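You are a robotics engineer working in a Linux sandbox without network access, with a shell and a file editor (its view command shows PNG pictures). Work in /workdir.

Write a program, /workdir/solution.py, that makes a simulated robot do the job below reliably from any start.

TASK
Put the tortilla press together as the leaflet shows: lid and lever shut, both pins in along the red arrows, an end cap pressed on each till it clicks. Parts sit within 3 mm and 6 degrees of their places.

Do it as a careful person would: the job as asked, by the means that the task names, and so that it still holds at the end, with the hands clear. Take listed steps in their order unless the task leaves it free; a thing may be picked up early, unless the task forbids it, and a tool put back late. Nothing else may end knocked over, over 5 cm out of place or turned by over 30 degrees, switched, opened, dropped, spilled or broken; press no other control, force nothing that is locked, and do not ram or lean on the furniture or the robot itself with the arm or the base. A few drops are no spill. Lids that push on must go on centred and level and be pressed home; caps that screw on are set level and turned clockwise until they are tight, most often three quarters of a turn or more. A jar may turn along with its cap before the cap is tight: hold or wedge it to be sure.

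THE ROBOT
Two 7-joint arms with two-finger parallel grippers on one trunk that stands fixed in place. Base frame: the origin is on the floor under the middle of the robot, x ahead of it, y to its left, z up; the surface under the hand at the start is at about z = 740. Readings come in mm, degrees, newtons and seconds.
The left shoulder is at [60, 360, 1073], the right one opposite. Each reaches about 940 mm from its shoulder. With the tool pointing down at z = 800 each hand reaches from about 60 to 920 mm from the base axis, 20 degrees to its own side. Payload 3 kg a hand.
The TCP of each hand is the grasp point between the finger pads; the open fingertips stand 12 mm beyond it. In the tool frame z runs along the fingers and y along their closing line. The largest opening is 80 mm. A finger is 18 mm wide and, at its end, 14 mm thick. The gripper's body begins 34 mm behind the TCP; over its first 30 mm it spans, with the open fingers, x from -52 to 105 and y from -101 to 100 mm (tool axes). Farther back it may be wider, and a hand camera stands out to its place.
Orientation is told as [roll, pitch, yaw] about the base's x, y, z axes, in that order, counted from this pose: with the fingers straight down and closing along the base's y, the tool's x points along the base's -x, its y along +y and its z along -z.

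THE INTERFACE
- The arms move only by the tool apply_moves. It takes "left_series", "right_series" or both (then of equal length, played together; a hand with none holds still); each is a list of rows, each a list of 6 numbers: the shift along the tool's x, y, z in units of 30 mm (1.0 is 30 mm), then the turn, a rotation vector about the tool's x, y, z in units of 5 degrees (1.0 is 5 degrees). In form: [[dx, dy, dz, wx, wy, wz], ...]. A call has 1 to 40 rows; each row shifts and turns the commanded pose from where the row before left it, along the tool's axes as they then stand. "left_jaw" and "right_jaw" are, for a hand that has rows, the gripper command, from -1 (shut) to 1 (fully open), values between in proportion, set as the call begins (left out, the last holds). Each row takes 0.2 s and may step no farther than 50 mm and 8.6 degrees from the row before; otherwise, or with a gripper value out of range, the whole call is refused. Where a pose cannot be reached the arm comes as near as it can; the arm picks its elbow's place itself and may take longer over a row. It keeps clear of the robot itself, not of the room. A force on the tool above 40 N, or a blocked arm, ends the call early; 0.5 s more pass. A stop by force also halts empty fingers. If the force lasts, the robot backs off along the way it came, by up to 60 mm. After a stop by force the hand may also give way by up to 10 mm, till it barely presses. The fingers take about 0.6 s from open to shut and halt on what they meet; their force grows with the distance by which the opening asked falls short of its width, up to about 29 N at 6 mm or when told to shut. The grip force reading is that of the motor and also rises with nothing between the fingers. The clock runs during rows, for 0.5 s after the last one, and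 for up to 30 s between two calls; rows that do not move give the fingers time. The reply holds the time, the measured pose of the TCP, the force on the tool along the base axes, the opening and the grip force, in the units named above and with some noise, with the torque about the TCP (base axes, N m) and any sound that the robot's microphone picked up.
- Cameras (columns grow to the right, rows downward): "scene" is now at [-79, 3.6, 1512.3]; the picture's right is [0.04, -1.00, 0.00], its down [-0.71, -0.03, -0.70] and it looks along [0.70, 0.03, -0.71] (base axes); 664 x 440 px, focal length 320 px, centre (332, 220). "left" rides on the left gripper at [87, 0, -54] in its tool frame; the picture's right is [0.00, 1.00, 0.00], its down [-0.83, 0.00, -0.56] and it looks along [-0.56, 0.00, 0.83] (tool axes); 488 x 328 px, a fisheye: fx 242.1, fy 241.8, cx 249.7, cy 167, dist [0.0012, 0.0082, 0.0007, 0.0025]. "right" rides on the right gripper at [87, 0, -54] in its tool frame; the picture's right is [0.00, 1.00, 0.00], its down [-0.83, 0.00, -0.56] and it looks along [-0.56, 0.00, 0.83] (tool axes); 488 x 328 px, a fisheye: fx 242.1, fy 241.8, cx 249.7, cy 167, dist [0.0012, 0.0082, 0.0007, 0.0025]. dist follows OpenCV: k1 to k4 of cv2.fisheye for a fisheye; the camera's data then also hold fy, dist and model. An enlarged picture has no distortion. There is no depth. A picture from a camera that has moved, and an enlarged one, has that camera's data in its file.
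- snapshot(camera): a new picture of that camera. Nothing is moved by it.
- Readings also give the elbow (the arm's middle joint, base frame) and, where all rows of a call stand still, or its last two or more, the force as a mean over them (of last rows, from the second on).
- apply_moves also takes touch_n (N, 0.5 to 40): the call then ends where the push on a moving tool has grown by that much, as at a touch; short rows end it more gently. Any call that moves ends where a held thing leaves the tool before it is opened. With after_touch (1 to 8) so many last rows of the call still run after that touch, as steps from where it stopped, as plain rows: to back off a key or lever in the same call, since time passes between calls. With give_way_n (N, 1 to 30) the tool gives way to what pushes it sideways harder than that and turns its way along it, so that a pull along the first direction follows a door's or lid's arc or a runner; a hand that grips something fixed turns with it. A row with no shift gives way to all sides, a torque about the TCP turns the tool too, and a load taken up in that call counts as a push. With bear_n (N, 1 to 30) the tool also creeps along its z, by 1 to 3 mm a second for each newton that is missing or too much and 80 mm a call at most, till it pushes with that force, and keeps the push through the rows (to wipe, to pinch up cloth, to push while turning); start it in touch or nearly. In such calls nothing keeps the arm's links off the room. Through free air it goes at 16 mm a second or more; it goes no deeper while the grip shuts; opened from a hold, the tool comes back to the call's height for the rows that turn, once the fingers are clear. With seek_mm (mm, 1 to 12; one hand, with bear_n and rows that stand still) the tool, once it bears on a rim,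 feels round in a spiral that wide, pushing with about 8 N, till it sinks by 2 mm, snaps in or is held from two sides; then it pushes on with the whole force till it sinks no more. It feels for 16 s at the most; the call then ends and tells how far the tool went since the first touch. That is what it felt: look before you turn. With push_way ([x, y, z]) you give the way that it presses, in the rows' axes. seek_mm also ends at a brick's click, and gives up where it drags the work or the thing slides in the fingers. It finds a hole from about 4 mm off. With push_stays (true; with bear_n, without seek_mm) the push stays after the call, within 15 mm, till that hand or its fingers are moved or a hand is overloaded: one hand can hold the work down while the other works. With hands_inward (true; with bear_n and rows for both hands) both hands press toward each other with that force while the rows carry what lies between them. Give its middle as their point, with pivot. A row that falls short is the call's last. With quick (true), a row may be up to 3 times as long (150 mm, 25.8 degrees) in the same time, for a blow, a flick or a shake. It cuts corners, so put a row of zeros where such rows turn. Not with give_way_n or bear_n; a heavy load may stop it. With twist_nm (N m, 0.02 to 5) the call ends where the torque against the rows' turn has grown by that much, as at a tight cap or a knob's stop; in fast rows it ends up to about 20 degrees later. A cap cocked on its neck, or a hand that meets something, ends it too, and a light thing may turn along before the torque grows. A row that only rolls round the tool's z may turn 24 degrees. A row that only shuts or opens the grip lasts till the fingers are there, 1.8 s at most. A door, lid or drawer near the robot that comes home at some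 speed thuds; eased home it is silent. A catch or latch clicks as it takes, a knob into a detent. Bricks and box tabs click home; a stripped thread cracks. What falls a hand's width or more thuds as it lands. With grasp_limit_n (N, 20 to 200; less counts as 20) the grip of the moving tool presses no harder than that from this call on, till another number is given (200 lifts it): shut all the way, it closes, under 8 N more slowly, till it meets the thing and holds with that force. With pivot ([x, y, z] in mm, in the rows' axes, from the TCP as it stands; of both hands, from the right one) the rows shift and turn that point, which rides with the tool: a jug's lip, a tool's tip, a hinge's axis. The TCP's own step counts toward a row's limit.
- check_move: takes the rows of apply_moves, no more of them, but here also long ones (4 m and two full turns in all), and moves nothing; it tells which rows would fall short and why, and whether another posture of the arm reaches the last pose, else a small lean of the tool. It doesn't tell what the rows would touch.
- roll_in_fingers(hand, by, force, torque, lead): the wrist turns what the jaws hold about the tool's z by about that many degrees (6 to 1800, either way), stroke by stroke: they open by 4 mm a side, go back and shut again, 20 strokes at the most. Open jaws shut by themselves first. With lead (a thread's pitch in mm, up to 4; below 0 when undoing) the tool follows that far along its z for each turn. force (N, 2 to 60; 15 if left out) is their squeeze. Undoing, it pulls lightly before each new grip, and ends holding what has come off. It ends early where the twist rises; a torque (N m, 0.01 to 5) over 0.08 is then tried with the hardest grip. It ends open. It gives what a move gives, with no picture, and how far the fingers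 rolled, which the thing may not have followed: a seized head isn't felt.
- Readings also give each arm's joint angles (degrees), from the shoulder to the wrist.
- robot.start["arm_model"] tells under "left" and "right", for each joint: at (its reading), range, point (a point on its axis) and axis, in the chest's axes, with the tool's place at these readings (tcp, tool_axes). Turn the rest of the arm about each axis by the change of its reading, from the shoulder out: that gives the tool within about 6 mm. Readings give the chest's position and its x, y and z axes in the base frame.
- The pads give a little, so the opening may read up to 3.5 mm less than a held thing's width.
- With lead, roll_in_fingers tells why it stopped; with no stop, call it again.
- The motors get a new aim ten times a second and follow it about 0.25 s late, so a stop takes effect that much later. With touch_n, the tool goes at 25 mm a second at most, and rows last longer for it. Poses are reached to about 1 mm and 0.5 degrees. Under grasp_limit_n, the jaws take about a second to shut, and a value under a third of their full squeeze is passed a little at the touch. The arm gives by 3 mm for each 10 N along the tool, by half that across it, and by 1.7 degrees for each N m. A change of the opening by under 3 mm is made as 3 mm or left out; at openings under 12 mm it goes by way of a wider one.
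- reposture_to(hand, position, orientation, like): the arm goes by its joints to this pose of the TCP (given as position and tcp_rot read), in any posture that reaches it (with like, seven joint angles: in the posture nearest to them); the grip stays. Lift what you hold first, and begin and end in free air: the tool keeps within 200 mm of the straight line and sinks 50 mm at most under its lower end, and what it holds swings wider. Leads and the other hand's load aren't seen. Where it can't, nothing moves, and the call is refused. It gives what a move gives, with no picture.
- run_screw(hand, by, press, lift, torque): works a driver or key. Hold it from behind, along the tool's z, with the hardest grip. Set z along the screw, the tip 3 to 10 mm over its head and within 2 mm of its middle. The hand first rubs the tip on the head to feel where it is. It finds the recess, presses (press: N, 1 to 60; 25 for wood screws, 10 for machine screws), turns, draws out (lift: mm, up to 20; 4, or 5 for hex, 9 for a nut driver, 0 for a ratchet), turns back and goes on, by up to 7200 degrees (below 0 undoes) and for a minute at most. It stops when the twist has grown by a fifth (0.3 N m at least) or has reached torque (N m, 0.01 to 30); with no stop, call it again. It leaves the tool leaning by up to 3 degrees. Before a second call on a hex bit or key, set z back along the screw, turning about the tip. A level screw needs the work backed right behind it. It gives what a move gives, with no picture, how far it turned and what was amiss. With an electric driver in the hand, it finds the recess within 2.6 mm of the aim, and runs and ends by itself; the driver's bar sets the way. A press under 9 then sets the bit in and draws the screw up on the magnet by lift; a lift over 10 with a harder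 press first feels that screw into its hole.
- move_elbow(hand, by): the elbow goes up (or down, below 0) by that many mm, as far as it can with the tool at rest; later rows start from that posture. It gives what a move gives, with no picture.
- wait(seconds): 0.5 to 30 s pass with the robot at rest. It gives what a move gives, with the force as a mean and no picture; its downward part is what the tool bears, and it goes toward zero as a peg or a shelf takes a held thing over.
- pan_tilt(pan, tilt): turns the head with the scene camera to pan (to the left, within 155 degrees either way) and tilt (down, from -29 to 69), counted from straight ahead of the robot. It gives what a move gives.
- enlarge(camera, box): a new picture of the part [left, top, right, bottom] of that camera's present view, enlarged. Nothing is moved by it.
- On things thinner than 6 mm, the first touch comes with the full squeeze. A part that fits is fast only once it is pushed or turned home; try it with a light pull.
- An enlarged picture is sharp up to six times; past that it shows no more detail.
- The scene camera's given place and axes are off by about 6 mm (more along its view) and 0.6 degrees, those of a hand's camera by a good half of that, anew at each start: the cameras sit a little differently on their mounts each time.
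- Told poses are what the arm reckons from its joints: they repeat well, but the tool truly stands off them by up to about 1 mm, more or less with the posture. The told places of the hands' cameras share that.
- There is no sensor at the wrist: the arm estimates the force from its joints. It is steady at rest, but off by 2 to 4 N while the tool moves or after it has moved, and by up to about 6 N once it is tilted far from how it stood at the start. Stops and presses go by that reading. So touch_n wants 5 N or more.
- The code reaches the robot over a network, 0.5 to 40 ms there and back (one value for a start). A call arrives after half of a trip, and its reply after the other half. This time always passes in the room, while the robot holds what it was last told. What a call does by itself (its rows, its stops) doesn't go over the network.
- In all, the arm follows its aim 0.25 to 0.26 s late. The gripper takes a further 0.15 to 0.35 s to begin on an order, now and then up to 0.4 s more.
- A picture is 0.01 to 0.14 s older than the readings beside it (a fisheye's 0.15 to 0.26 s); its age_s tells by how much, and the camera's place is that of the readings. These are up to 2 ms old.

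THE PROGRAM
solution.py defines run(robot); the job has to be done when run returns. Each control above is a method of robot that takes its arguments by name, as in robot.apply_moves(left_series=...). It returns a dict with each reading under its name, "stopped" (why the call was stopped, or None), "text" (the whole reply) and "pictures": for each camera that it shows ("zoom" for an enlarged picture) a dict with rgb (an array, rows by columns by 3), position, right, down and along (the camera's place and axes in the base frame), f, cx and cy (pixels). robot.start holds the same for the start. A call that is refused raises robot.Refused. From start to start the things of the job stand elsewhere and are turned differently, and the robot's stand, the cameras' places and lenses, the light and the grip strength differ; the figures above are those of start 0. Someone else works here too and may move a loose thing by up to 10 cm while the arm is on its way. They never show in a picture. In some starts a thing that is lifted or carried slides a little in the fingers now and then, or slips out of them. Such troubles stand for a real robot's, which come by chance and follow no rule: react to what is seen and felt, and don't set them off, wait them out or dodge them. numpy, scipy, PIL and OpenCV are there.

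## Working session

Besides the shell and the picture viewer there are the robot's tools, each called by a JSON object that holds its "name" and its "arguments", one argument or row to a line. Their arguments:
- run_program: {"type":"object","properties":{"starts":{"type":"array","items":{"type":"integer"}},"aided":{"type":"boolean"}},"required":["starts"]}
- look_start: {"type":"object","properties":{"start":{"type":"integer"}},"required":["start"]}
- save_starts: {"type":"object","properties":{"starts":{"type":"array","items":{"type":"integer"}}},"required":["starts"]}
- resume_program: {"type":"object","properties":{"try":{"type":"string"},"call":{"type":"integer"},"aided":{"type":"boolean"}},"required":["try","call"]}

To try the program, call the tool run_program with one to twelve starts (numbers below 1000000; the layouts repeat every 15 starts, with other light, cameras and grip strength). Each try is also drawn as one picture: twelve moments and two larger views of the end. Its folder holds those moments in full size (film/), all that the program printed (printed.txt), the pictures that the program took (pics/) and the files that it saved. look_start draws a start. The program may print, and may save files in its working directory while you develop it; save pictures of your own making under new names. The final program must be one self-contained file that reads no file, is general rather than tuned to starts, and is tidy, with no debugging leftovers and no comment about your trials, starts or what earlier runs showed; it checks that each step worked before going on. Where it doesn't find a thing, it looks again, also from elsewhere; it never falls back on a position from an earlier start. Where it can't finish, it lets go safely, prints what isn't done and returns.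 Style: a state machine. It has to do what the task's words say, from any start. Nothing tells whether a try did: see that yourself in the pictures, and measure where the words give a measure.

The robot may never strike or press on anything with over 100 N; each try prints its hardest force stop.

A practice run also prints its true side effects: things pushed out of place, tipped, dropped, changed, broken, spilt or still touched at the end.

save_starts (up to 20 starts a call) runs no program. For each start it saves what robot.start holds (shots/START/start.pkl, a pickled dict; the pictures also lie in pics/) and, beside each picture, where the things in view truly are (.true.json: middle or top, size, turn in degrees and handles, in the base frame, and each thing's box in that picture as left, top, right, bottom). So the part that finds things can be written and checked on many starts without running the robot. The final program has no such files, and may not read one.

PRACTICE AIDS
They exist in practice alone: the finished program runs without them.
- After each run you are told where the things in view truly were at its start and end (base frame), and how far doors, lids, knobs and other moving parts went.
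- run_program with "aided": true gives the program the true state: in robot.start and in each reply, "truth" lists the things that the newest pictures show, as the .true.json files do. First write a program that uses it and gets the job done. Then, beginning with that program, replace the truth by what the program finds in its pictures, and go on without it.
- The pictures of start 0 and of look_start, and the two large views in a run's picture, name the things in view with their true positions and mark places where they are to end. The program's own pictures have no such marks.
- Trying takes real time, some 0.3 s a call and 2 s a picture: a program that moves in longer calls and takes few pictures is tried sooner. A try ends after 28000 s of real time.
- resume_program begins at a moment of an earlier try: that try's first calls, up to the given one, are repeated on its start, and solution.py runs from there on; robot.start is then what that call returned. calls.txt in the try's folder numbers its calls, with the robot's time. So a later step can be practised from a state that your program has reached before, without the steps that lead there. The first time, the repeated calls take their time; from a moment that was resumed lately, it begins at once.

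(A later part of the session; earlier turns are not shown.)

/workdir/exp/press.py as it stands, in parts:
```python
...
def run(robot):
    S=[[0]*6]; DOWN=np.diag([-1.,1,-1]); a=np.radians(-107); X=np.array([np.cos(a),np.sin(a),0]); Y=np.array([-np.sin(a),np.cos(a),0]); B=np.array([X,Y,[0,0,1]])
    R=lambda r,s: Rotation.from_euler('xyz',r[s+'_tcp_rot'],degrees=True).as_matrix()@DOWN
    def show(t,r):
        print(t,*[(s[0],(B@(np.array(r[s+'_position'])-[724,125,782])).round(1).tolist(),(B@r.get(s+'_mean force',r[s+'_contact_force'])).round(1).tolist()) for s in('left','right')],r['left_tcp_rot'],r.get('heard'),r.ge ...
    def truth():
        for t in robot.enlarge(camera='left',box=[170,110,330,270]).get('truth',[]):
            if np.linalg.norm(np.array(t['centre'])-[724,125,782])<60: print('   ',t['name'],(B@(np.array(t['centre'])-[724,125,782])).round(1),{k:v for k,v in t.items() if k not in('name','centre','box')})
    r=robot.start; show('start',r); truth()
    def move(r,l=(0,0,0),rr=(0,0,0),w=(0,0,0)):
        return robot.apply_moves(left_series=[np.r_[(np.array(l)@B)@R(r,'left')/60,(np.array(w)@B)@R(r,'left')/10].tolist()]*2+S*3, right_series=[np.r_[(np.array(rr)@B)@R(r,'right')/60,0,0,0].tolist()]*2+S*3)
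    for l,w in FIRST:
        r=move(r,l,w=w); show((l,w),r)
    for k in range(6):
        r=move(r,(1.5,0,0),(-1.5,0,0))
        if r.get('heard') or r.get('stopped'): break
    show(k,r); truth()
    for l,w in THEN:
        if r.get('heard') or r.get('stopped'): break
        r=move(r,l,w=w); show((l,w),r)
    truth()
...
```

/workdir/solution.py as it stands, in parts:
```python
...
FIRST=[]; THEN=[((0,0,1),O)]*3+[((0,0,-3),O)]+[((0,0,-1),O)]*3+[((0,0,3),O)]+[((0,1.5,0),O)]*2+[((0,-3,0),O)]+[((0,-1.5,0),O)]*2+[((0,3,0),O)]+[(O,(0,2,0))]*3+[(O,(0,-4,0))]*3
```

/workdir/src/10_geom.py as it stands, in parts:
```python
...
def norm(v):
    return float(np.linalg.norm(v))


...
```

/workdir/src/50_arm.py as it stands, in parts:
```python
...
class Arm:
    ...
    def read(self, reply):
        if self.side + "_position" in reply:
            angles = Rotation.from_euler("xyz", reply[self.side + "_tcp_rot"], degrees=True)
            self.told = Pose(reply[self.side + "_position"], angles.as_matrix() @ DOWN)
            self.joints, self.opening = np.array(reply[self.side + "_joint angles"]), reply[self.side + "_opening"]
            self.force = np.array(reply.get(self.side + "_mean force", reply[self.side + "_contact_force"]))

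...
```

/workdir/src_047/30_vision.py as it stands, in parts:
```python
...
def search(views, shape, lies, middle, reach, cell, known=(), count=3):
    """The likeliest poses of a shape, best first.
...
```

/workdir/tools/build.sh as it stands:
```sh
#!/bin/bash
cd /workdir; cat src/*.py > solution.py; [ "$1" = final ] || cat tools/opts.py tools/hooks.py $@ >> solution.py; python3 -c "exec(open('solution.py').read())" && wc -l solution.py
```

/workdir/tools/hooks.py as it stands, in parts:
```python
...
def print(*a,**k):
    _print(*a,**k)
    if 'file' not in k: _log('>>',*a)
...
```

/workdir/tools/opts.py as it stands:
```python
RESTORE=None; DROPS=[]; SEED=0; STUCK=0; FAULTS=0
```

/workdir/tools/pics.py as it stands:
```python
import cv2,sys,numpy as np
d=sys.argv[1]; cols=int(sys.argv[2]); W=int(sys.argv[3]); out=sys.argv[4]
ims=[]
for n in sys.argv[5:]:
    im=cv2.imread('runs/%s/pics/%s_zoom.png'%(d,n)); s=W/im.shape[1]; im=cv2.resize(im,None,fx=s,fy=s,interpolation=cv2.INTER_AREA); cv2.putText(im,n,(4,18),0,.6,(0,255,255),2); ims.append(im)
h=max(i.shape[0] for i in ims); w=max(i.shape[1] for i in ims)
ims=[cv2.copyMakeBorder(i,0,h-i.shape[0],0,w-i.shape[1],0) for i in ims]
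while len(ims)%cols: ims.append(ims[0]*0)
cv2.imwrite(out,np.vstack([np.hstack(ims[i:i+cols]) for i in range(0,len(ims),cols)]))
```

{"name": "resume_program", "arguments": {
  "try": "056_start249",
  "call": 273,
  "aided": true
}}

```text
start 249: the program ran to its end; ended at 488 s after 26 calls; force stops 0; side effects: press pin0 is still touched; press cap1 is still touched; picture: runs/058_start249/film.png
truly, at the start (base frame, mm): press base middle [696.0, 95.0, 776.0], turned -59.0 degrees; press lid middle [772.0, 374.0, 753.0], turned 137.0 degrees; press lever middle [874.0, -268.0, 762.0], turned 13.0 degrees; hinge pin middle [668.0, -92.0, 770.0], turned -6.0 degrees; hinge pin middle [737.0, -99.0, 770.0], turned -6.0 degrees; end cap middle [591.0, 343.0, 769.0], turned 176.0 degrees; end cap middle [587.0, 283.0, 769.0], turned 176.0 degrees; cap rest middle [590.0, 313.0, 751.0], turned -94.0 degrees; pin rest middle [702.0, -98.0, 755.0], turned -96.0 degrees; lever rest middle [809.0, -276.0, 751.0], turned -57.0 degrees
truly, at the end (base frame, mm): press base middle [628.0, 154.0, 776.0], turned -109.0 degrees; press lid middle [643.0, 149.0, 781.0], turned -109.0 degrees; hinge pin middle [723.0, 123.0, 782.0], turned -19.0 degrees; hinge pin middle [738.0, -99.0, 770.0], turned -6.0 degrees; end cap middle [591.0, 343.0, 769.0], turned 176.0 degrees; end cap middle [733.0, 154.0, 782.0], turned 124.0 degrees; pin rest middle [702.0, -97.0, 755.0], turned -96.0 degrees; cap rest middle [589.0, 313.0, 751.0], turned -94.0 degrees; leaflet middle [1026.0, 121.0, 873.0], turned -86.0 degrees; lever rest middle [809.0, -276.0, 751.0], turned -57.0 degrees
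e
((0, 0, 1), (0, 0, 0)) ('l', [-37.8, 0.6, 11.2], [-18.4, 1.3, -0.6]) ('r', [52.2, -1.6, 5.0], [23.7, -2.0, 3.0]) [-0.3, 33.7, 70.5] None None
((0, 0, 1), (0, 0, 0)) ('l', [-37.8, 0.5, 11.3], [-18.5, 1.8, -2.5]) ('r', [52.2, -1.6, 5.0], [23.8, -2.0, 3.0]) [-0.2, 33.7, 70.5] None None
((0, 0, -3), (0, 0, 0)) ('l', [-38.0, 1.1, 9.7], [-18.2, 1.3, 1.3]) ('r', [52.1, -1.7, 5.2], [23.6, -2.1, 3.2]) [-0.3, 33.8, 70.4] None None
((0, 0, -1), (0, 0, 0)) ('l', [-38.0, 0.8, 9.4], [-18.7, 1.4, 2.7]) ('r', [52.1, -1.7, 5.3], [23.4, -2.0, 3.2]) [-0.4, 33.8, 70.4] None None
((0, 0, -1), (0, 0, 0)) ('l', [-38.0, 1.0, 9.5], [-18.0, -0.3, 3.6]) ('r', [52.1, -1.7, 5.3], [23.2, -1.8, 3.1]) [-0.3, 33.8, 70.4] None None
((0, 0, -1), (0, 0, 0)) ('l', [-38.0, 0.8, 9.3], [-18.5, 0.5, 4.9]) ('r', [52.1, -1.7, 5.3], [23.2, -1.6, 3.0]) [-0.4, 33.8, 70.4] None None
((0, 0, 3), (0, 0, 0)) ('l', [-38.0, 1.0, 9.5], [-18.0, 0.6, 1.8]) ('r', [52.1, -1.7, 5.2], [23.2, -1.8, 3.0]) [-0.3, 33.8, 70.4] None None
((0, 1.5, 0), (0, 0, 0)) ('l', [-37.9, 1.3, 9.6], [-17.6, -2.0, 2.6]) ('r', [52.1, -1.7, 5.2], [23.2, -1.7, 2.9]) [-0.2, 33.9, 70.4] None None
((0, 1.5, 0), (0, 0, 0)) ('l', [-38.1, 1.7, 9.7], [-18.0, -5.7, 3.7]) ('r', [52.1, -1.7, 5.0], [22.9, -1.3, 2.4]) [0.0, 33.9, 70.4] None None
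((0, -3, 0), (0, 0, 0)) ('l', [-37.9, 1.1, 9.8], [-19.3, 1.5, 1.0]) ('r', [52.1, -1.7, 5.1], [23.3, -2.0, 2.8]) [-0.1, 33.7, 70.5] None None
((0, -1.5, 0), (0, 0, 0)) ('l', [-38.1, 0.1, 10.1], [-18.0, 4.1, 1.3]) ('r', [52.1, -1.5, 5.1], [23.2, -1.7, 2.7]) [-0.3, 33.7, 70.4] None None
((0, -1.5, 0), (0, 0, 0)) ('l', [-38.2, -0.4, 10.4], [-18.7, 6.8, 0.9]) ('r', [52.0, -1.5, 5.0], [23.1, -1.5, 2.7]) [-0.4, 33.7, 70.5] None None
((0, 3, 0), (0, 0, 0)) ('l', [-38.1, 0.7, 10.2], [-18.6, 1.4, 1.5]) ('r', [52.0, -1.7, 5.0], [22.9, -1.6, 2.6]) [-0.1, 33.7, 70.5] None None
((0, 0, 0), (0, 2, 0)) ('l', [-37.7, 0.8, 10.4], [-17.2, 2.5, 1.7]) ('r', [51.9, -1.7, 5.0], [22.6, -1.6, 2.5]) [-0.2, 31.9, 70.5] None None
((0, 0, 0), (0, 2, 0)) ('l', [-37.2, 0.6, 9.8], [-17.7, 1.8, 1.7]) ('r', [51.9, -1.7, 5.1], [22.8, -1.6, 2.7]) [0.3, 29.8, 70.8] None None
((0, 0, 0), (0, 2, 0)) ('l', [-36.8, 0.6, 10.0], [-16.4, 0.8, 1.7]) ('r', [51.9, -1.7, 5.1], [22.4, -1.5, 2.6]) [0.2, 28.0, 70.9] snap None
    hinge pin [ 2.2 -0.4  0. ] {'size': [18.0, 18.0, 73.0], 'yaw': -19.0, 'tilt': 90, 'foot_top_z': [772.0, 793.0]}
    end cap [-30.4   0.1   0. ] {'size': [18.0, 18.0, 16.0], 'yaw': 124.0, 'tilt': 95, 'foot_top_z': [771.0, 792.0]}
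```

```bash
cd /workdir && head -8 runs/058_start249/printed.txt; grep -h "load.* cap " runs/04[58]_*/log.txt runs/052_*/log.txt | awk '{print $7}' | tr -d ',' | sort -n | awk '{a[NR]=$1} END{print NR, a[1], a[int(NR*.05)], a[int(NR*.25)], a[int(NR*.5)], a[int(NR*.75)], a[int(NR*.95)], a[NR]}'; python3 tools/pics.py 056_start249 3 620 v/a.png 270 286 300 304 330 333; sed -n '/def locate_cap/,/def apparent_base/p' src/70_skills.py; sed -n '/^class Grip/,/^def rolled/p' src/40_world.py; sed -n '/def pickings/,/^    def [a-oq-z]/p' src/60_plan.py
```

```text
start ('l', [-37.6, 0.8, 9.6], [-3.1, 0.5, 2.4]) ('r', [54.8, -3.9, 5.9], [6.5, -0.1, 1.6]) [-0.2, 34.4, 70.0] None None
    hinge pin [ 4.7 -1.7  1. ] {'size': [18.0, 18.0, 73.0], 'yaw': -18.0, 'tilt': 91, 'foot_top_z': [771.0, 794.0]}
    end cap [-29.4   0.4   0. ] {'size': [18.0, 18.0, 16.0], 'yaw': 106.0, 'tilt': 97, 'foot_top_z': [771.0, 793.0]}
5 ('l', [-38.0, 0.7, 9.7], [-17.5, 2.2, 1.1]) ('r', [52.2, -1.6, 5.3], [23.7, -2.0, 3.4]) [-0.3, 33.8, 70.4] None None
    hinge pin [ 2.2 -0.4  1. ] {'size': [18.0, 18.0, 73.0], 'yaw': -19.0, 'tilt': 90, 'foot_top_z': [772.0, 793.0]}
    end cap [-30.4   0.1   0. ] {'size': [18.0, 18.0, 16.0], 'yaw': 117.0, 'tilt': 95, 'foot_top_z': [771.0, 793.0]}
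((0, 0, 1), (0, 0, 0)) ('l', [-38.0, 1.1, 10.5], [-18.1, 1.3, 0.6]) ('r', [52.2, -1.7, 5.2], [23.7, -2.1, 3.2]) [-0.3, 33.7, 70.5] None None
((0, 0, 1), (0, 0, 0)) ('l', [-37.8, 0.6, 11.2], [-18.4, 1.3, -0.6]) ('r', [52.2, -1.6, 5.0], [23.7, -2.0, 3.0]) [-0.3, 33.7, 70.5] None None
147 -5.2 -2.7 -0.3 0.3 0.8 1.8 2.5
    def locate_cap(self, arm, cap):
        """Finds a cap again, and sees which of its ends is open."""
        for lean in (8, 0, -10, -20):
            axis = heading(cap.pose.R[:, 1])
            self.locate(arm, cap, [axis + end + turned for turned in both_ways(15, 30) for end in (180, 0)],
                        (lean, lean - 8, lean + 8))
            if stands(cap.pose):
                cap.pose = Pose(cap.pose.p, rx(-90))
                return
            view = self.views[0]
            facing = unit(cap.pose.inv(view.pose.p))[1]
            if abs(facing) > 0.42:
                if view.shows_hole(cap.pose(8 * np.sign(facing) * EY), cap.pose.R[:, 1], 9) != (facing > 0):
                    cap.pose = cap.pose @ HALF_TURN
                    self.refit(cap)
                return
        raise Trouble("the ends of the cap could not be seen")

    def refit(self, thing):
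        """Makes a thing's pose exact by the views that were taken of it; the last one has to bear it out."""
        if thing is self.world.base:
            self.fit_press(self.views[-1:])
            return
        others = self.world.bodies(thing)
        guess = self.world.refine(thing, thing.pose, self.views, others)
        guess = self.world.rate(thing, guess.pose, self.views[-1:], others, (1.5, 1), np.minimum(thing.kind.slack, 0.3))
        if guess.score < 0.52 or norm(guess.pose(thing.shape.middle) - thing.middle) > 12:
            raise self.lost(thing)
        thing.pose = guess.pose

    def apparent_base(self, view, reach):
class Grip:
    """The tool in a thing's axes: closing along x, its camera toward `way` * y, its fingers pitched toward +y.

    With a `side` the same grip is turned about the thing's y; the thing is then laid down with that side up.
    """

    def __init__(self, y, z, way, width, opening, pitch=0, side=0, frame=Pose(), laid=Pose()):
        self.pose = rolled(Pose(), side) @ frame @ Pose([0, y, z], rx(pitch) @ frame_along(-EZ, way * EY))
        self.laid = rolled(laid, -side)
        self.width, self.opening = width, opening


def rolled(pose, roll):
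    def pickings(self, thing, grips, arms=None, others=None, margin=8.0):
        others = self.world.bodies(thing) if others is None else others
        kind = thing.kind
        for roll, rise, grip, arm in itertools.product(kind.rolls, kind.rises, grips, arms or self.arms.values()):
            picking = Picking(arm, thing, grip, roll, rise)
            tool = picking.tool
            if (arm.reaches(tool, margin) and arm.reaches(backed(tool, HOVER), 0)
                    and not any(max(tool.gap(pose)) < 8 for pose in self.blocked)
                    and all(room(backed(tool, by), grip.opening, others, 2) > 1 for by in (0, 25))
                    and clearance(PALM, tool, [thing.body], 5) > PALM_ROOM):
                yield picking

    def present_seatings(self, part):
        """The best seating for the present step with each arm and grip that has one."""
        world, best = self.world, {}
        for seating in sorted(self.seatings(world.done, world.base.pose, world.bodies(part, world.base)),
                              key=lambda seating: seating.cost):
            best.setdefault((seating.arm, seating.grip), seating)
        return best

    def fetching(self, part):
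```

View /workdir/v/a.png

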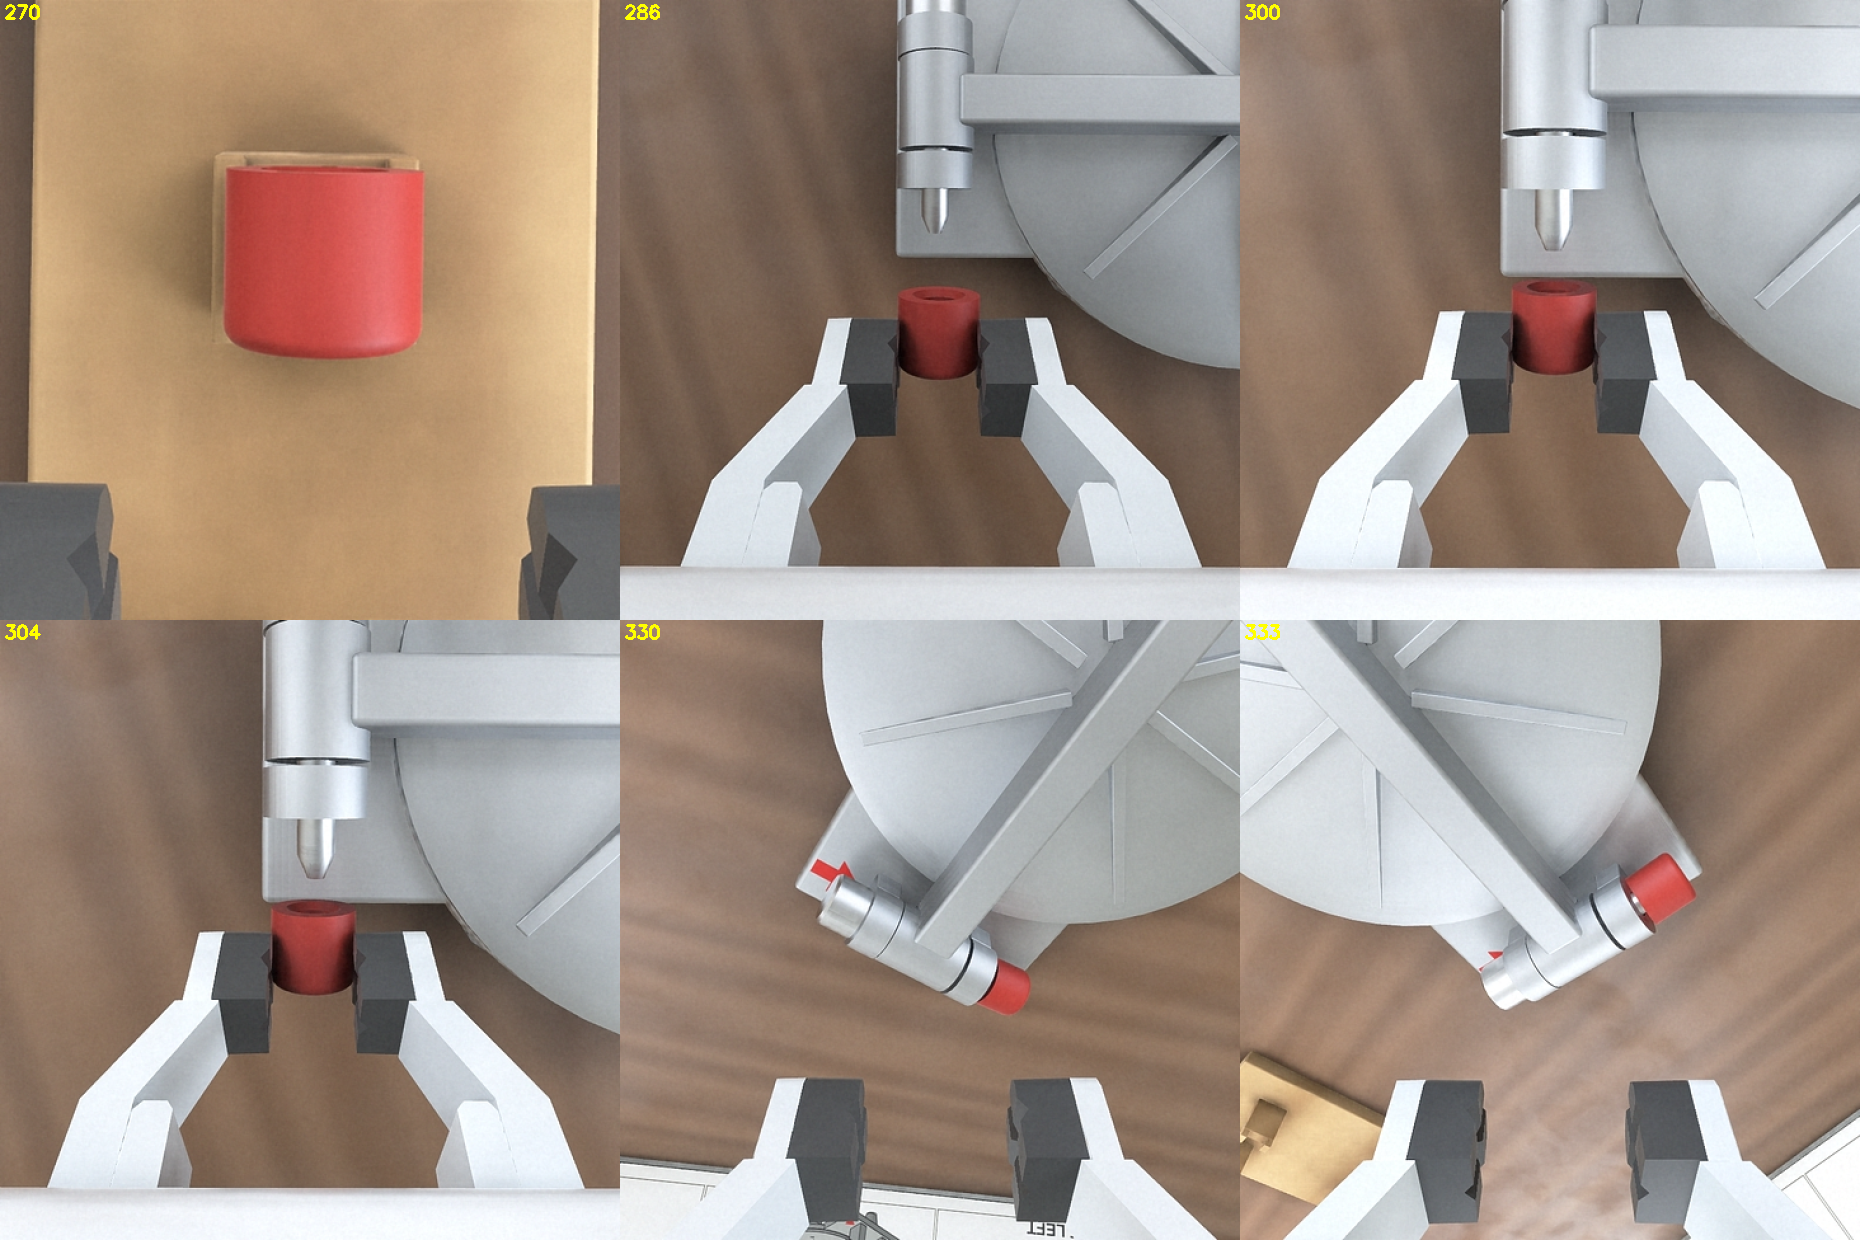

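```bash
cd /workdir && cp exp/press.py solution.py && python3 - <<'EOF'
s=open('/workdir/solution.py').read()
s=s.replace("    for l,w in FIRST:\n        r=move(r,l,w=w); show((l,w),r)\n","    for l,w in FIRST:\n        r=move(r,l,w=w); show((l,w),r); truth()\n    return\n")
s=s.replace("{k:v for k,v in t.items() if k not in('name','centre','box')}","t['yaw'],t.get('tilt')").replace("<60","<70")
s+="FIRST=[((2.5,0,0),O)]*7"
open('/workdir/solution.py','w').write(s)
EOF
python3 - <<'EOF'
import json,numpy as np
for n in '270 286 300 304'.split():
    j=json.load(open('/workdir/runs/056_start249/pics/%s_zoom.json'%n)); print(n,j['position'],np.round(np.degrees(np.arcsin(j['along'][2])),1))
EOF
```

```text
270 [587.5, 266.7, 898.0] -90.0
286 [728.2, 143.2, 920.1] -88.9
300 [727.5, 138.9, 884.3] -90.0
304 [726.9, 136.2, 883.7] -88.9
```

{"name": "resume_program", "arguments": {
  "try": "056_start249",
  "call": 272,
  "aided": true
}}

```text
start 249: the program ran to its end; ended at 462 s after 15 calls; force stops 0; side effects: press pin0 is still touched; press cap1 is still touched; picture: runs/059_start249/film.png
truly, at the start (base frame, mm): press base middle [696.0, 95.0, 776.0], turned -59.0 degrees; press lid middle [772.0, 374.0, 753.0], turned 137.0 degrees; press lever middle [874.0, -268.0, 762.0], turned 13.0 degrees; hinge pin middle [668.0, -92.0, 770.0], turned -6.0 degrees; hinge pin middle [737.0, -99.0, 770.0], turned -6.0 degrees; end cap middle [591.0, 343.0, 769.0], turned 176.0 degrees; end cap middle [587.0, 283.0, 769.0], turned 176.0 degrees; cap rest middle [590.0, 313.0, 751.0], turned -94.0 degrees; pin rest middle [702.0, -98.0, 755.0], turned -96.0 degrees; lever rest middle [809.0, -276.0, 751.0], turned -57.0 degrees
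truly, at the end (base frame, mm): press base middle [628.0, 154.0, 776.0], turned -110.0 degrees; press lid middle [642.0, 149.0, 781.0], turned -110.0 degrees; press lever middle [874.0, -268.0, 762.0], turned 13.0 degrees; hinge pin middle [721.0, 121.0, 783.0], turned -20.0 degrees; hinge pin middle [738.0, -99.0, 770.0], turned -6.0 degrees; end cap middle [591.0, 343.0, 769.0], turned 176.0 degrees; end cap middle [734.0, 153.0, 782.0], turned 109.0 degrees; pin rest middle [702.0, -97.0, 755.0], turned -96.0 degrees; cap rest middle [589.0, 313.0, 751.0], turned -94.0 degrees; leaflet middle [1026.0, 121.0, 873.0], turned -86.0 degrees; lever rest middle [809.0, -276.0, 751.0], turned -57.0 degrees
start ('l', [-54.7, 2.1, 8.8], [0.2, 0.8, 0.5]) ('r', [54.8, -4.0, 5.5], [5.6, 0.2, 1.1]) [-0.1, 34.5, 70.0] None None
    hinge pin [ 4.7 -1.7  1. ] -20.0 90
    end cap [-46.5   1.5  -1. ] 152.0 91
((2.5, 0, 0), (0, 0, 0)) ('l', [-51.9, 1.7, 8.7], [-0.3, 1.6, 0.1]) ('r', [54.8, -4.0, 5.5], [5.7, 0.2, 1.1]) [-0.1, 34.5, 70.0] None None
    hinge pin [ 4.7 -1.7  1. ] -20.0 90
    end cap [-43.3   1.4  -1. ] 152.0 91
((2.5, 0, 0), (0, 0, 0)) ('l', [-49.7, 1.8, 9.0], [-0.9, 1.4, 0.0]) ('r', [54.8, -4.0, 5.5], [5.5, 0.3, 1.1]) [-0.1, 34.5, 70.0] None None
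    hinge pin [ 4.7 -1.7  1. ] -20.0 90
    end cap [-41.1   1.   -1. ] 152.0 91
((2.5, 0, 0), (0, 0, 0)) ('l', [-46.8, 2.3, 8.0], [-1.4, 1.7, 0.8]) ('r', [54.8, -4.0, 5.5], [5.6, 0.3, 1.1]) [-0.1, 34.5, 70.0] None None
    hinge pin [ 4.7 -1.7  1. ] -20.0 90
    end cap [-38.2   1.9  -2. ] 152.0 91
((2.5, 0, 0), (0, 0, 0)) ('l', [-44.6, 2.0, 8.8], [-1.1, 0.4, 1.0]) ('r', [54.8, -4.0, 5.5], [5.6, 0.3, 1.1]) [-0.1, 34.5, 70.0] None None
    hinge pin [ 4.7 -1.7  0. ] -20.0 90
    end cap [-36.    1.5  -1. ] 152.0 91
((2.5, 0, 0), (0, 0, 0)) ('l', [-43.1, 1.8, 9.4], [-2.8, 0.0, 1.5]) ('r', [54.7, -4.1, 5.6], [6.0, 0.0, 1.2]) [-0.1, 34.5, 70.0] None None
    hinge pin [ 4.7 -1.7  0. ] -20.0 90
    end cap [-35.1   1.8  -1. ] 152.0 91
((2.5, 0, 0), (0, 0, 0)) ('l', [-42.3, 1.9, 9.5], [-4.9, -0.8, 2.6]) ('r', [54.8, -4.2, 5.6], [6.4, -0.2, 1.2]) [-0.1, 34.5, 70.0] None None
    hinge pin [ 4.7 -1.7  1. ] -21.0 90
    end cap [-33.8   1.2   0. ] 146.0 91
((2.5, 0, 0), (0, 0, 0)) ('l', [-37.7, 1.3, 9.8], [-1.5, -1.9, 3.7]) ('r', [54.8, -4.1, 5.9], [6.3, -0.1, 1.5]) [-0.1, 34.5, 70.0] None None
    hinge pin [ 4.7 -1.7  1. ] -20.0 90
    end cap [-29.7   1.4   0. ] 109.0 96
```

```bash
cd /workdir && tools/build.sh final && cat > exp/t55.py <<'EOF'
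import glob,re,numpy as np,sys
rows=[]
for f in sorted(sum((glob.glob('runs/%s_*/log.txt'%r) for r in sys.argv[1:]),[])):
    last=None;n=0
    L=open(f).read().split('\n')
    for i,l in enumerate(L):
        m=re.search(r'load \(([^|]*)\|([^)]*)\) cap truth-est \[([^]]*)\] basez (\S+)',l)
        if m: last=[float(x) for x in m[1].split(',')]+[float(x) for x in m[2].split(',')]+[float(x) for x in m[3].split()]+[float(m[4])]; n=0
        if ' both ' in l:
            n+=1; F=re.findall(r'array\(\[([^]]*)\]\)',l)
        if 'snap' in l and last:
            F=[float(x) for x in re.findall(r'array\(\[([^]]*)\]\)',L[i+1])[1].split(',')]
            rows.append(last+[n+1,np.hypot(*F[:2]),F[2]]); last=None
A=np.array(rows); print(len(A))
def st(n,v): print('%-22s mean %.2f sd %.2f min %.1f max %.1f'%(n,v.mean(),v.std(),v.min(),v.max()))
st('in-hand y',A[:,1]); st('in-hand z',A[:,2]); st('in-hand pitch',A[:,3]); st('truth-est z',A[:,8]); st('basez',A[:,9]-740); st('misalign',A[:,8]+A[:,9]-740)
st('misalign, prior only',A[:,8]+A[:,2]+A[:,9]-740); st('misalign, z740',A[:,8]); st('prior, z740',A[:,8]+A[:,2]);st('presses',A[:,10]); st('force',A[:,11]); st('Fz',A[:,12])
print(np.round(np.corrcoef([A[:,2],A[:,8],A[:,9],A[:,12]]),2))
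print(np.sort(A[:,8]+A[:,9]-740).round(1))
EOF
ls runs | cut -c1-3 | uniq -c | tail -22 | tr '\n' ' '; python3 exp/t55.py 04[0-8] 052
```

```text
2182 solution.py
      1 038       1 039       1 040      12 041       1 042      12 043      12 044      12 045       1 046      12 047      12 048       1 049      12 050      12 051       3 052       1 053       1 054       1 055      12 056       1 057       1 058       1 059 126
in-hand y              mean 0.15 sd 0.63 min -1.0 max 3.0
in-hand z              mean 0.79 sd 0.74 min -1.5 max 2.5
in-hand pitch          mean -0.12 sd 1.31 min -5.2 max 4.1
truth-est z            mean -0.71 sd 0.68 min -2.4 max 2.3
basez                  mean 0.04 sd 0.62 min -3.8 max 1.1
misalign               mean -0.66 sd 0.99 min -4.3 max 3.4
misalign, prior only   mean 0.12 sd 0.97 min -3.4 max 2.6
misalign, z740         mean -0.71 sd 0.68 min -2.4 max 2.3
prior, z740            mean 0.08 sd 0.74 min -2.1 max 1.9
presses                mean 5.10 sd 0.73 min 4.0 max 9.0
force                  mean 15.58 sd 2.16 min 1.8 max 19.8
Fz                     mean 0.38 sd 1.85 min -5.3 max 4.2
[[ 1.   -0.46 -0.15  0.28]
 [-0.46  1.    0.16 -0.3 ]
 [-0.15  0.16  1.   -0.15]
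 [ 0.28 -0.3  -0.15  1.  ]]
[-4.3 -3.6 -3.2 -3.  -2.1 -2.1 -2.1 -2.  -2.  -1.9 -1.9 -1.8 -1.8 -1.8
 -1.8 -1.8 -1.7 -1.7 -1.7 -1.6 -1.6 -1.5 -1.5 -1.4 -1.4 -1.4 -1.4 -1.3
 -1.3 -1.3 -1.3 -1.2 -1.2 -1.2 -1.2 -1.2 -1.1 -1.1 -1.1 -1.1 -1.1 -1.1
 -1.1 -1.  -1.  -1.  -1.  -1.  -1.  -1.  -0.9 -0.9 -0.9 -0.8 -0.8 -0.8
 -0.8 -0.7 -0.7 -0.7 -0.7 -0.7 -0.7 -0.7 -0.6 -0.5 -0.5 -0.4 -0.4 -0.4
 -0.4 -0.4 -0.4 -0.4 -0.3 -0.3 -0.3 -0.3 -0.2 -0.2 -0.2 -0.2 -0.2 -0.2
 -0.1 -0.1 -0.1  0.   0.   0.   0.   0.   0.   0.   0.   0.   0.   0.1
  0.1  0.1  0.1  0.2  0.2  0.2  0.2  0.2  0.2  0.3  0.3  0.3  0.3  0.4
  0.4  0.4  0.4  0.4  0.5  0.5  0.5  0.5  0.5  0.6  0.7  1.1  1.2  3.4]
```

```bash
cd /workdir && cp -r src src_056 && grep -n "PRESSING\|BACKING\|presses\|clicked\|sounds" src/*.py tools/hooks.py; sed -n '/^class Picking/,/def pickings/p' src/60_plan.py; sed -n '/def hinge_cost/,/def work_places/p;/def laying/,$p' src/60_plan.py; sed -n '/^class Step/,/^def hinge_steps/p' src/40_world.py; cat tools/ed.py; sed -n '/^class Pose/,/^def [a-z]/p' src/10_geom.py
```

```text
src/40_world.py:157:BACKING = Grip(-19.3, 6, -1, 0, 0, 25)      # shut fingertips against the head of a pin
src/40_world.py:158:PRESSING = Grip(-22.3, 5, 1, 0, 0, 35)      # and against the end of a cap
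src/50_arm.py:210:        self.sounds = []
src/50_arm.py:222:            self.sounds.append(str(reply["heard"]))
src/60_plan.py:95:        return [(last - 1, [BACKING])] + [(index, STEPS[index].kind.grips) for index in range(last, first - 1, -1)]
src/70_skills.py:371:        """Both hands press toward each other till the cap clicks or gives way, then ease off; tells whether it clicked."""
src/70_skills.py:372:        self.rig.sounds.clear()
src/70_skills.py:384:        while not self.rig.sounds and force() < most and pressed < 26 and (peak < 10 or force() > peak):
src/70_skills.py:392:        return bool(self.rig.sounds)
src/80_job.py:18:        self.presses, self.clicked = 0, False
src/80_job.py:259:        arm = self.set_fingertips(world.done, BACKING, out, world.bodies(world.base, self.part), min(2 * self.stuck, 6))
src/80_job.py:265:        """Slides the cap onto the pin and presses it till it clicks, while the other hand backs the pin's head."""
src/80_job.py:268:        self.set_fingertips(world.done - 1, BACKING, 4, world.bodies(world.base))
src/80_job.py:278:        self.presses, self.clicked = 1, self.press_together(21)
src/80_job.py:285:        """Presses a cap that is on its pin, but has not clicked, with the fingertips."""
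src/80_job.py:289:        backer = self.set_fingertips(world.done - 1, BACKING, 12, others)
src/80_job.py:290:        presser = self.set_fingertips(world.done, PRESSING, 12, others)
src/80_job.py:291:        self.presses, self.clicked = self.presses + 1, self.press_together(30) or self.clicked
src/80_job.py:313:        if step.kind is CAP_KIND and (out > 2 or not (self.clicked or self.presses > 2)):
src/80_job.py:314:            return self.setback(fault if self.clicked else "the cap has not clicked", self.press_cap)
src/80_job.py:318:        self.presses, self.clicked = 0, False
class Picking:
    """How an arm takes a thing."""

    def __init__(self, arm, thing, grip, roll, rise):
        self.arm, self.thing, self.grip, self.roll, self.rise = arm, thing, grip, roll, rise

    @property
    def tool(self):
        return (rolled(self.thing.pose, self.roll) @ self.grip.pose).shifted(self.rise * EZ)


@functools.lru_cache(maxsize=None)
def approaches(index, grip):
    """The ways to a step's seat that keep a hand off the press, as (roll, short, tool poses in the base's axes)."""
    step, base, ways = STEPS[index], Pose(TABLE_Z * EZ), []
    for roll in step.rolls:
        for short in (8, 18, 28) if step.kind is PIN_KIND and grip.width else (0,):
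            out = step.out if grip.width else 20 * unit(step.out)
            tools = [rolled(step.seat, roll).shifted(by) @ grip.pose for by in (short * unit(out), out)]
            if room(base @ tools[0], min(grip.opening, 32), [(press_shape(index), base)], 2) > 1:
                ways.append((roll, short, [*tools, tools[0].toward(tools[1], 0.5)]))
                break
    return ways


class Planner:
    """Chooses arms, grips and places that are in reach and clear of things."""

    def __init__(self, world, arms):
        self.world, self.arms = world, arms
        self.blocked = []       # tool poses on the way to which a hand has met something

    def seatings(self, index, base, others, grips=None, margin=2.0):
        """The ways to work at a step's seat, roughly the best first; they cost more where they lean or are tight."""
        step = STEPS[index]
        for rank, grip in enumerate(grips or step.kind.grips):
            for (roll, short, tools), side in itertools.product(approaches(index, grip), step.sides):
                arm, tools, gap = self.arms[side], [base @ tool for tool in tools], 20.0
                if all(arm.reaches(tool, 6 + 2 * margin) for tool in tools):
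                    for tool in tools:
                        gap = room(tool, grip.opening, others, gap) if gap > margin else gap
                    if gap > margin:
                        cost = abs(roll) + 100 / gap - 5 + 10 * rank / len(step.kind.grips)
                        yield Seating(arm, grip, rolled(step.seat, roll), short, cost)

    def seating(self, *arguments):
        return min(itertools.islice(self.seatings(*arguments), 3), key=lambda seating: seating.cost, default=None)

    def pickings(self, thing, grips, arms=None, others=None, margin=8.0):
    def hinge_cost(self, base, first, margin):
        """How awkward those tasks are with the base at that pose; infinite if one can't be done."""
        world, cost = self.world, 0.0
        if world.inside(base(FEET)) < 4 + 1.5 * margin:
            cost = 20.0 if first < 3 else math.inf
        for index, grips in self.tasks(first):
            others = world.bodies(world.base, *world.used_up(index, base))
            seating = self.seating(index, base, others, grips, margin)
            if seating is None:
                return math.inf
            cost += seating.cost
        return cost

    def blocks(self, base):
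        """Whether the press at that pose would be in the way of taking the next parts."""
        for index in range(self.world.done, self.world.done // 3 * 3 + 3):
            kind, press = STEPS[index].kind, [(press_shape(index), base)]
            ways = [way for thing in self.world.parts(kind)
                    for way in itertools.islice(self.pickings(thing, kind.grips, others=[]), 4)]
            if ways and all(clearance(PALM, way.tool, press) < 12 for way in ways):
                return True
        return False

    def work_places(self, spacing, away):
    def laying(self, arm, part, grip, near):
        """A pose at which a hand can lay a part down and from which it can be fetched, or None."""
        others = self.world.bodies(part)
        fitting = list(self.present_seatings(part)) if self.world.base.pose else []
        fitting = fitting or list(itertools.product(self.arms.values(), part.kind.grips))
        for pose in self.places(part, near):
            down = next(self.pickings(Thing(part.kind, pose @ grip.laid), [grip], [arm], others, 20), None)
            if down and any(any(self.pickings(Thing(part.kind, pose), [fit_grip], [fitter], others, 20))
                            for fitter, fit_grip in fitting[:6]):
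                return rolled(down.thing.pose, down.roll)
        return None

    def free_place(self, arm):
        pose = self.laying(arm, arm.load.thing, arm.load.grip, arm.pose @ arm.load.place)
        if pose is None:
            raise Trouble(f"there is no free place for the {arm.load.thing.name}")
        return pose

    def ferrying(self, part):
        """How to lay a part where it can be fetched from, as (picking, its new pose), or None."""
        for picking in itertools.islice(self.pickings(part, part.kind.spare_grips, margin=1), 4):
            pose = self.laying(picking.arm, part, picking.grip, part.pose)
            if pose:
                return picking, pose
        return None
class Step:
    """A part, its seat on the base, and the way out of that seat to where the part is free."""

    def __init__(self, name, kind, seat, out, sides, hole):
        self.name, self.kind, self.seat, self.out, self.sides, self.hole = name, kind, seat, out, sides, hole
        self.small = kind.small
        self.rolls = kind.rolls if self.small else (0,)

    def offsets(self, seen):
        """How far a part at that pose in the base's axes is out and aside (mm) and turned (degrees), at the hinge."""
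        point = self.seat.p if self.small else self.hole
        off = seen(self.seat.inv(point)) - point
        out = off @ unit(self.out)
        angle = angle_between(seen.R[:, 1], self.seat.R[:, 1]) if self.small else self.seat.gap(seen)[1]
        return out, norm(off - out * unit(self.out)), angle


def hinge_steps(name, kind, seat, sides, hole):
def sub(f,a,b):
    f='/workdir/'+f; s=open(f).read(); assert s.count(a)==1,(f,a,s.count(a)); open(f,'w').write(s.replace(a,b))
class Pose:
    """A rigid transform; `a @ b` chains two, `a(points)` maps points."""

    def __init__(self, p=(0, 0, 0), R=None):
        self.p = np.array(p, float)
        self.R = np.eye(3) if R is None else np.array(R, float)

    def __matmul__(self, other):
        return Pose(self.R @ other.p + self.p, self.R @ other.R)

    def __call__(self, points):
        return np.asarray(points, float) @ self.R.T + self.p

    @property
    def inv(self):
        return Pose(-self.R.T @ self.p, self.R.T)

    @property
    def yaw(self):
        return heading(self.R[:, 1]) - 90.0

    def shifted(self, by):
        return Pose(self.p + by, self.R)

    def gap(self, other):
        """Distance (mm) and angle (degrees) to another pose."""
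        return norm(other.p - self.p), norm(turn_vector(self.R.T @ other.R))

    def toward(self, other, part):
        return Pose(self.p + part * (other.p - self.p), self.R @ turn(part * turn_vector(self.R.T @ other.R)))


def frame_along(z, x_hint=EX):
```

```bash
cd /workdir && cat > solution.py <<'EOF'
def run(robot):
    for t in robot.enlarge(camera='left',box=[170,60,330,220]).get('truth',[]):
        if t['name'] in('end cap','hinge pin','press base'): print(t['name'],t['centre'],t['yaw'],t.get('tilt'))
EOF
```

```text
(no output)
```

{"name": "resume_program", "arguments": {
  "try": "056_start249",
  "call": 345,
  "aided": true
}}

```text
start 249: the program ran to its end; ended at 583 s after 1 calls; force stops 1, the hardest at 41 N; side effects: none; picture: runs/060_start249/film.png
truly, at the start (base frame, mm): press base middle [696.0, 95.0, 776.0], turned -59.0 degrees; press lid middle [772.0, 374.0, 753.0], turned 137.0 degrees; press lever middle [874.0, -268.0, 762.0], turned 13.0 degrees; hinge pin middle [668.0, -92.0, 770.0], turned -6.0 degrees; hinge pin middle [737.0, -99.0, 770.0], turned -6.0 degrees; end cap middle [591.0, 343.0, 769.0], turned 176.0 degrees; end cap middle [587.0, 283.0, 769.0], turned 176.0 degrees; cap rest middle [590.0, 313.0, 751.0], turned -94.0 degrees; pin rest middle [702.0, -98.0, 755.0], turned -96.0 degrees; lever rest middle [809.0, -276.0, 751.0], turned -57.0 degrees
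truly, at the end (base frame, mm): press base middle [633.0, 148.0, 776.0], turned -101.0 degrees; press lid middle [648.0, 145.0, 781.0], turned -102.0 degrees; press lever middle [874.0, -268.0, 762.0], turned 13.0 degrees; hinge pin middle [730.0, 129.0, 782.0], turned -11.0 degrees; hinge pin middle [738.0, -99.0, 770.0], turned -6.0 degrees; end cap middle [591.0, 343.0, 769.0], turned 176.0 degrees; end cap middle [737.0, 165.0, 779.0], turned 91.0 degrees; cap rest middle [589.0, 313.0, 751.0], turned -94.0 degrees; pin rest middle [702.0, -97.0, 755.0], turned -96.0 degrees; leaflet middle [1026.0, 121.0, 873.0], turned -86.0 degrees
press base [633.0, 148.0, 776.0] -101.0 0
hinge pin [730.0, 129.0, 782.0] -11.0 90
hinge pin [738.0, -99.0, 770.0] -6.0 90
end cap [591.0, 343.0, 769.0] 176.0 90
end cap [737.0, 165.0, 779.0] 91.0 123
```

```bash
cd /workdir && cat > exp/rock.py <<'EOF'
import numpy as np
from scipy.spatial.transform import Rotation
def run(robot):
    S=[[0]*6]; DOWN=np.diag([-1.,1,-1]); a=np.radians(-110); X=np.array([np.cos(a),np.sin(a),0]); Y=np.array([-np.sin(a),np.cos(a),0]); B=np.array([X,Y,[0,0,1]])
    R=lambda r,s: Rotation.from_euler('xyz',r[s+'_tcp_rot'],degrees=True).as_matrix()@DOWN
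    def show(t,r):
        T=[(t['name'][-3:],*(B@(np.array(t['centre'])-[724,125,782])).round(0).astype(int).tolist(),t['tilt']) for t in robot.enlarge(camera='left',box=[170,110,330,270]).get('truth',[]) if np.linalg.norm(np.array(t['centre'])-[724,125,782])<70]
        print(t,(B@r.get('left_mean force',r['left_contact_force'])).round(0).tolist(),r['left_tcp_rot'][1],*T,r.get('heard') or '',r.get('stopped') or '')
    r=robot.start
    for what,v in PLAN:
        if what=='press':
            for k in range(v):
                r=robot.apply_moves(**{s+'_series':[np.r_[g*0.75*X@R(r,s)/30,0,0,0].tolist()]*2+S*3 for s,g in(('left',1),('right',-1))})
                if r.get('heard'): break
        if what=='ease': r=robot.apply_moves(**{s+'_series':[np.r_[-g*0.75*X@R(r,s)/30,0,0,0].tolist()]*2*v+S*3 for s,g in(('left',1),('right',-1))})
        if what=='rise': r=robot.apply_moves(left_series=[np.r_[v*B[2]@R(r,'left')/60,0,0,0].tolist()]*2+S*3)
        if what=='rock': r=robot.apply_moves(left_series=[np.r_[0,0,0,v*Y@R(r,'left')/10].tolist()]*2+S*3,pivot=[0.4,0,12.5])
        show((what,v),r)
        if r.get('heard'): break
EOF
cp exp/rock.py solution.py; echo "PLAN=[('rock',4),('rock',4),('rock',4),('rock',-6),('rock',-6),('rock',-4),('rock',-4),('rock',-4),('rock',6),('rock',6),('rise',2),('rock',4),('rock',4),('press',7)]" >> solution.py
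```

```text
(no output)
```

{"name": "resume_program", "arguments": {
  "try": "056_start249",
  "call": 273,
  "aided": true
}}

```text
start 249: the program ran to its end; ended at 480 s after 31 calls; force stops 0; side effects: press pin0 is still touched; press cap1 is still touched; picture: runs/061_start249/film.png
truly, at the start (base frame, mm): press base middle [696.0, 95.0, 776.0], turned -59.0 degrees; press lid middle [772.0, 374.0, 753.0], turned 137.0 degrees; press lever middle [874.0, -268.0, 762.0], turned 13.0 degrees; hinge pin middle [668.0, -92.0, 770.0], turned -6.0 degrees; hinge pin middle [737.0, -99.0, 770.0], turned -6.0 degrees; end cap middle [591.0, 343.0, 769.0], turned 176.0 degrees; end cap middle [587.0, 283.0, 769.0], turned 176.0 degrees; cap rest middle [590.0, 313.0, 751.0], turned -94.0 degrees; pin rest middle [702.0, -98.0, 755.0], turned -96.0 degrees; lever rest middle [809.0, -276.0, 751.0], turned -57.0 degrees
truly, at the end (base frame, mm): press base middle [628.0, 154.0, 776.0], turned -109.0 degrees; press lid middle [642.0, 149.0, 781.0], turned -110.0 degrees; hinge pin middle [722.0, 122.0, 783.0], turned -24.0 degrees; hinge pin middle [738.0, -99.0, 770.0], turned -6.0 degrees; end cap middle [591.0, 343.0, 769.0], turned 176.0 degrees; end cap middle [733.0, 153.0, 784.0], turned -172.0 degrees; pin rest middle [702.0, -97.0, 755.0], turned -96.0 degrees; cap rest middle [589.0, 313.0, 751.0], turned -94.0 degrees; leaflet middle [1026.0, 121.0, 873.0], turned -86.0 degrees; lever rest middle [809.0, -276.0, 751.0], turned -57.0 degrees
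('rock', 4) [-5.0, -0.0, 3.0] 30.3 ('pin', 5, -1, 1, 91) ('cap', -29, -1, 0, 93)  
('rock', 4) [-4.0, 1.0, 4.0] 26.6 ('pin', 5, -1, 1, 90) ('cap', -28, -1, 0, 90)  
('rock', 4) [-4.0, -2.0, 4.0] 22.7 ('pin', 5, -1, 1, 90) ('cap', -28, -1, 0, 88)  
('rock', -6) [-4.0, -0.0, 2.0] 28.3 ('pin', 5, -1, 1, 91) ('cap', -29, -1, 0, 94)  
('rock', -6) [-4.0, 1.0, 2.0] 34.3 ('pin', 5, -1, 1, 91) ('cap', -29, -1, 0, 99)  
('rock', -4) [-4.0, 0.0, 3.0] 38.4 ('pin', 6, -1, 1, 91) ('cap', -28, -1, 0, 99)  
('rock', -4) [-5.0, 1.0, 2.0] 42.1 ('pin', 5, -1, 1, 91) ('cap', -28, -1, 0, 99)  
('rock', -4) [-3.0, 1.0, 3.0] 46.2 ('pin', 5, -1, 1, 91) ('cap', -29, -2, 0, 99)  
('rock', 6) [-4.0, -0.0, 3.0] 40.5 ('pin', 5, -1, 1, 91) ('cap', -28, -1, 0, 94)  
('rock', 6) [-3.0, 1.0, 4.0] 34.8 ('pin', 5, -1, 1, 91) ('cap', -29, -1, 0, 90)  
('rise', 2) [-4.0, 2.0, 0.0] 34.6 ('pin', 5, -1, 1, 90) ('cap', -28, -1, 0, 90)  
('rock', 4) [-5.0, 2.0, 1.0] 30.5 ('pin', 6, -2, 1, 91) ('cap', -28, -2, 0, 86)  
('rock', 4) [-5.0, 1.0, 1.0] 26.4 ('pin', 6, -2, 1, 90) ('cap', -28, -2, 1, 85)  
('press', 7) [-14.0, 0.0, 2.0] 26.0 ('pin', 4, -1, 1, 89) ('cap', -29, -1, 2, 86) snap
```

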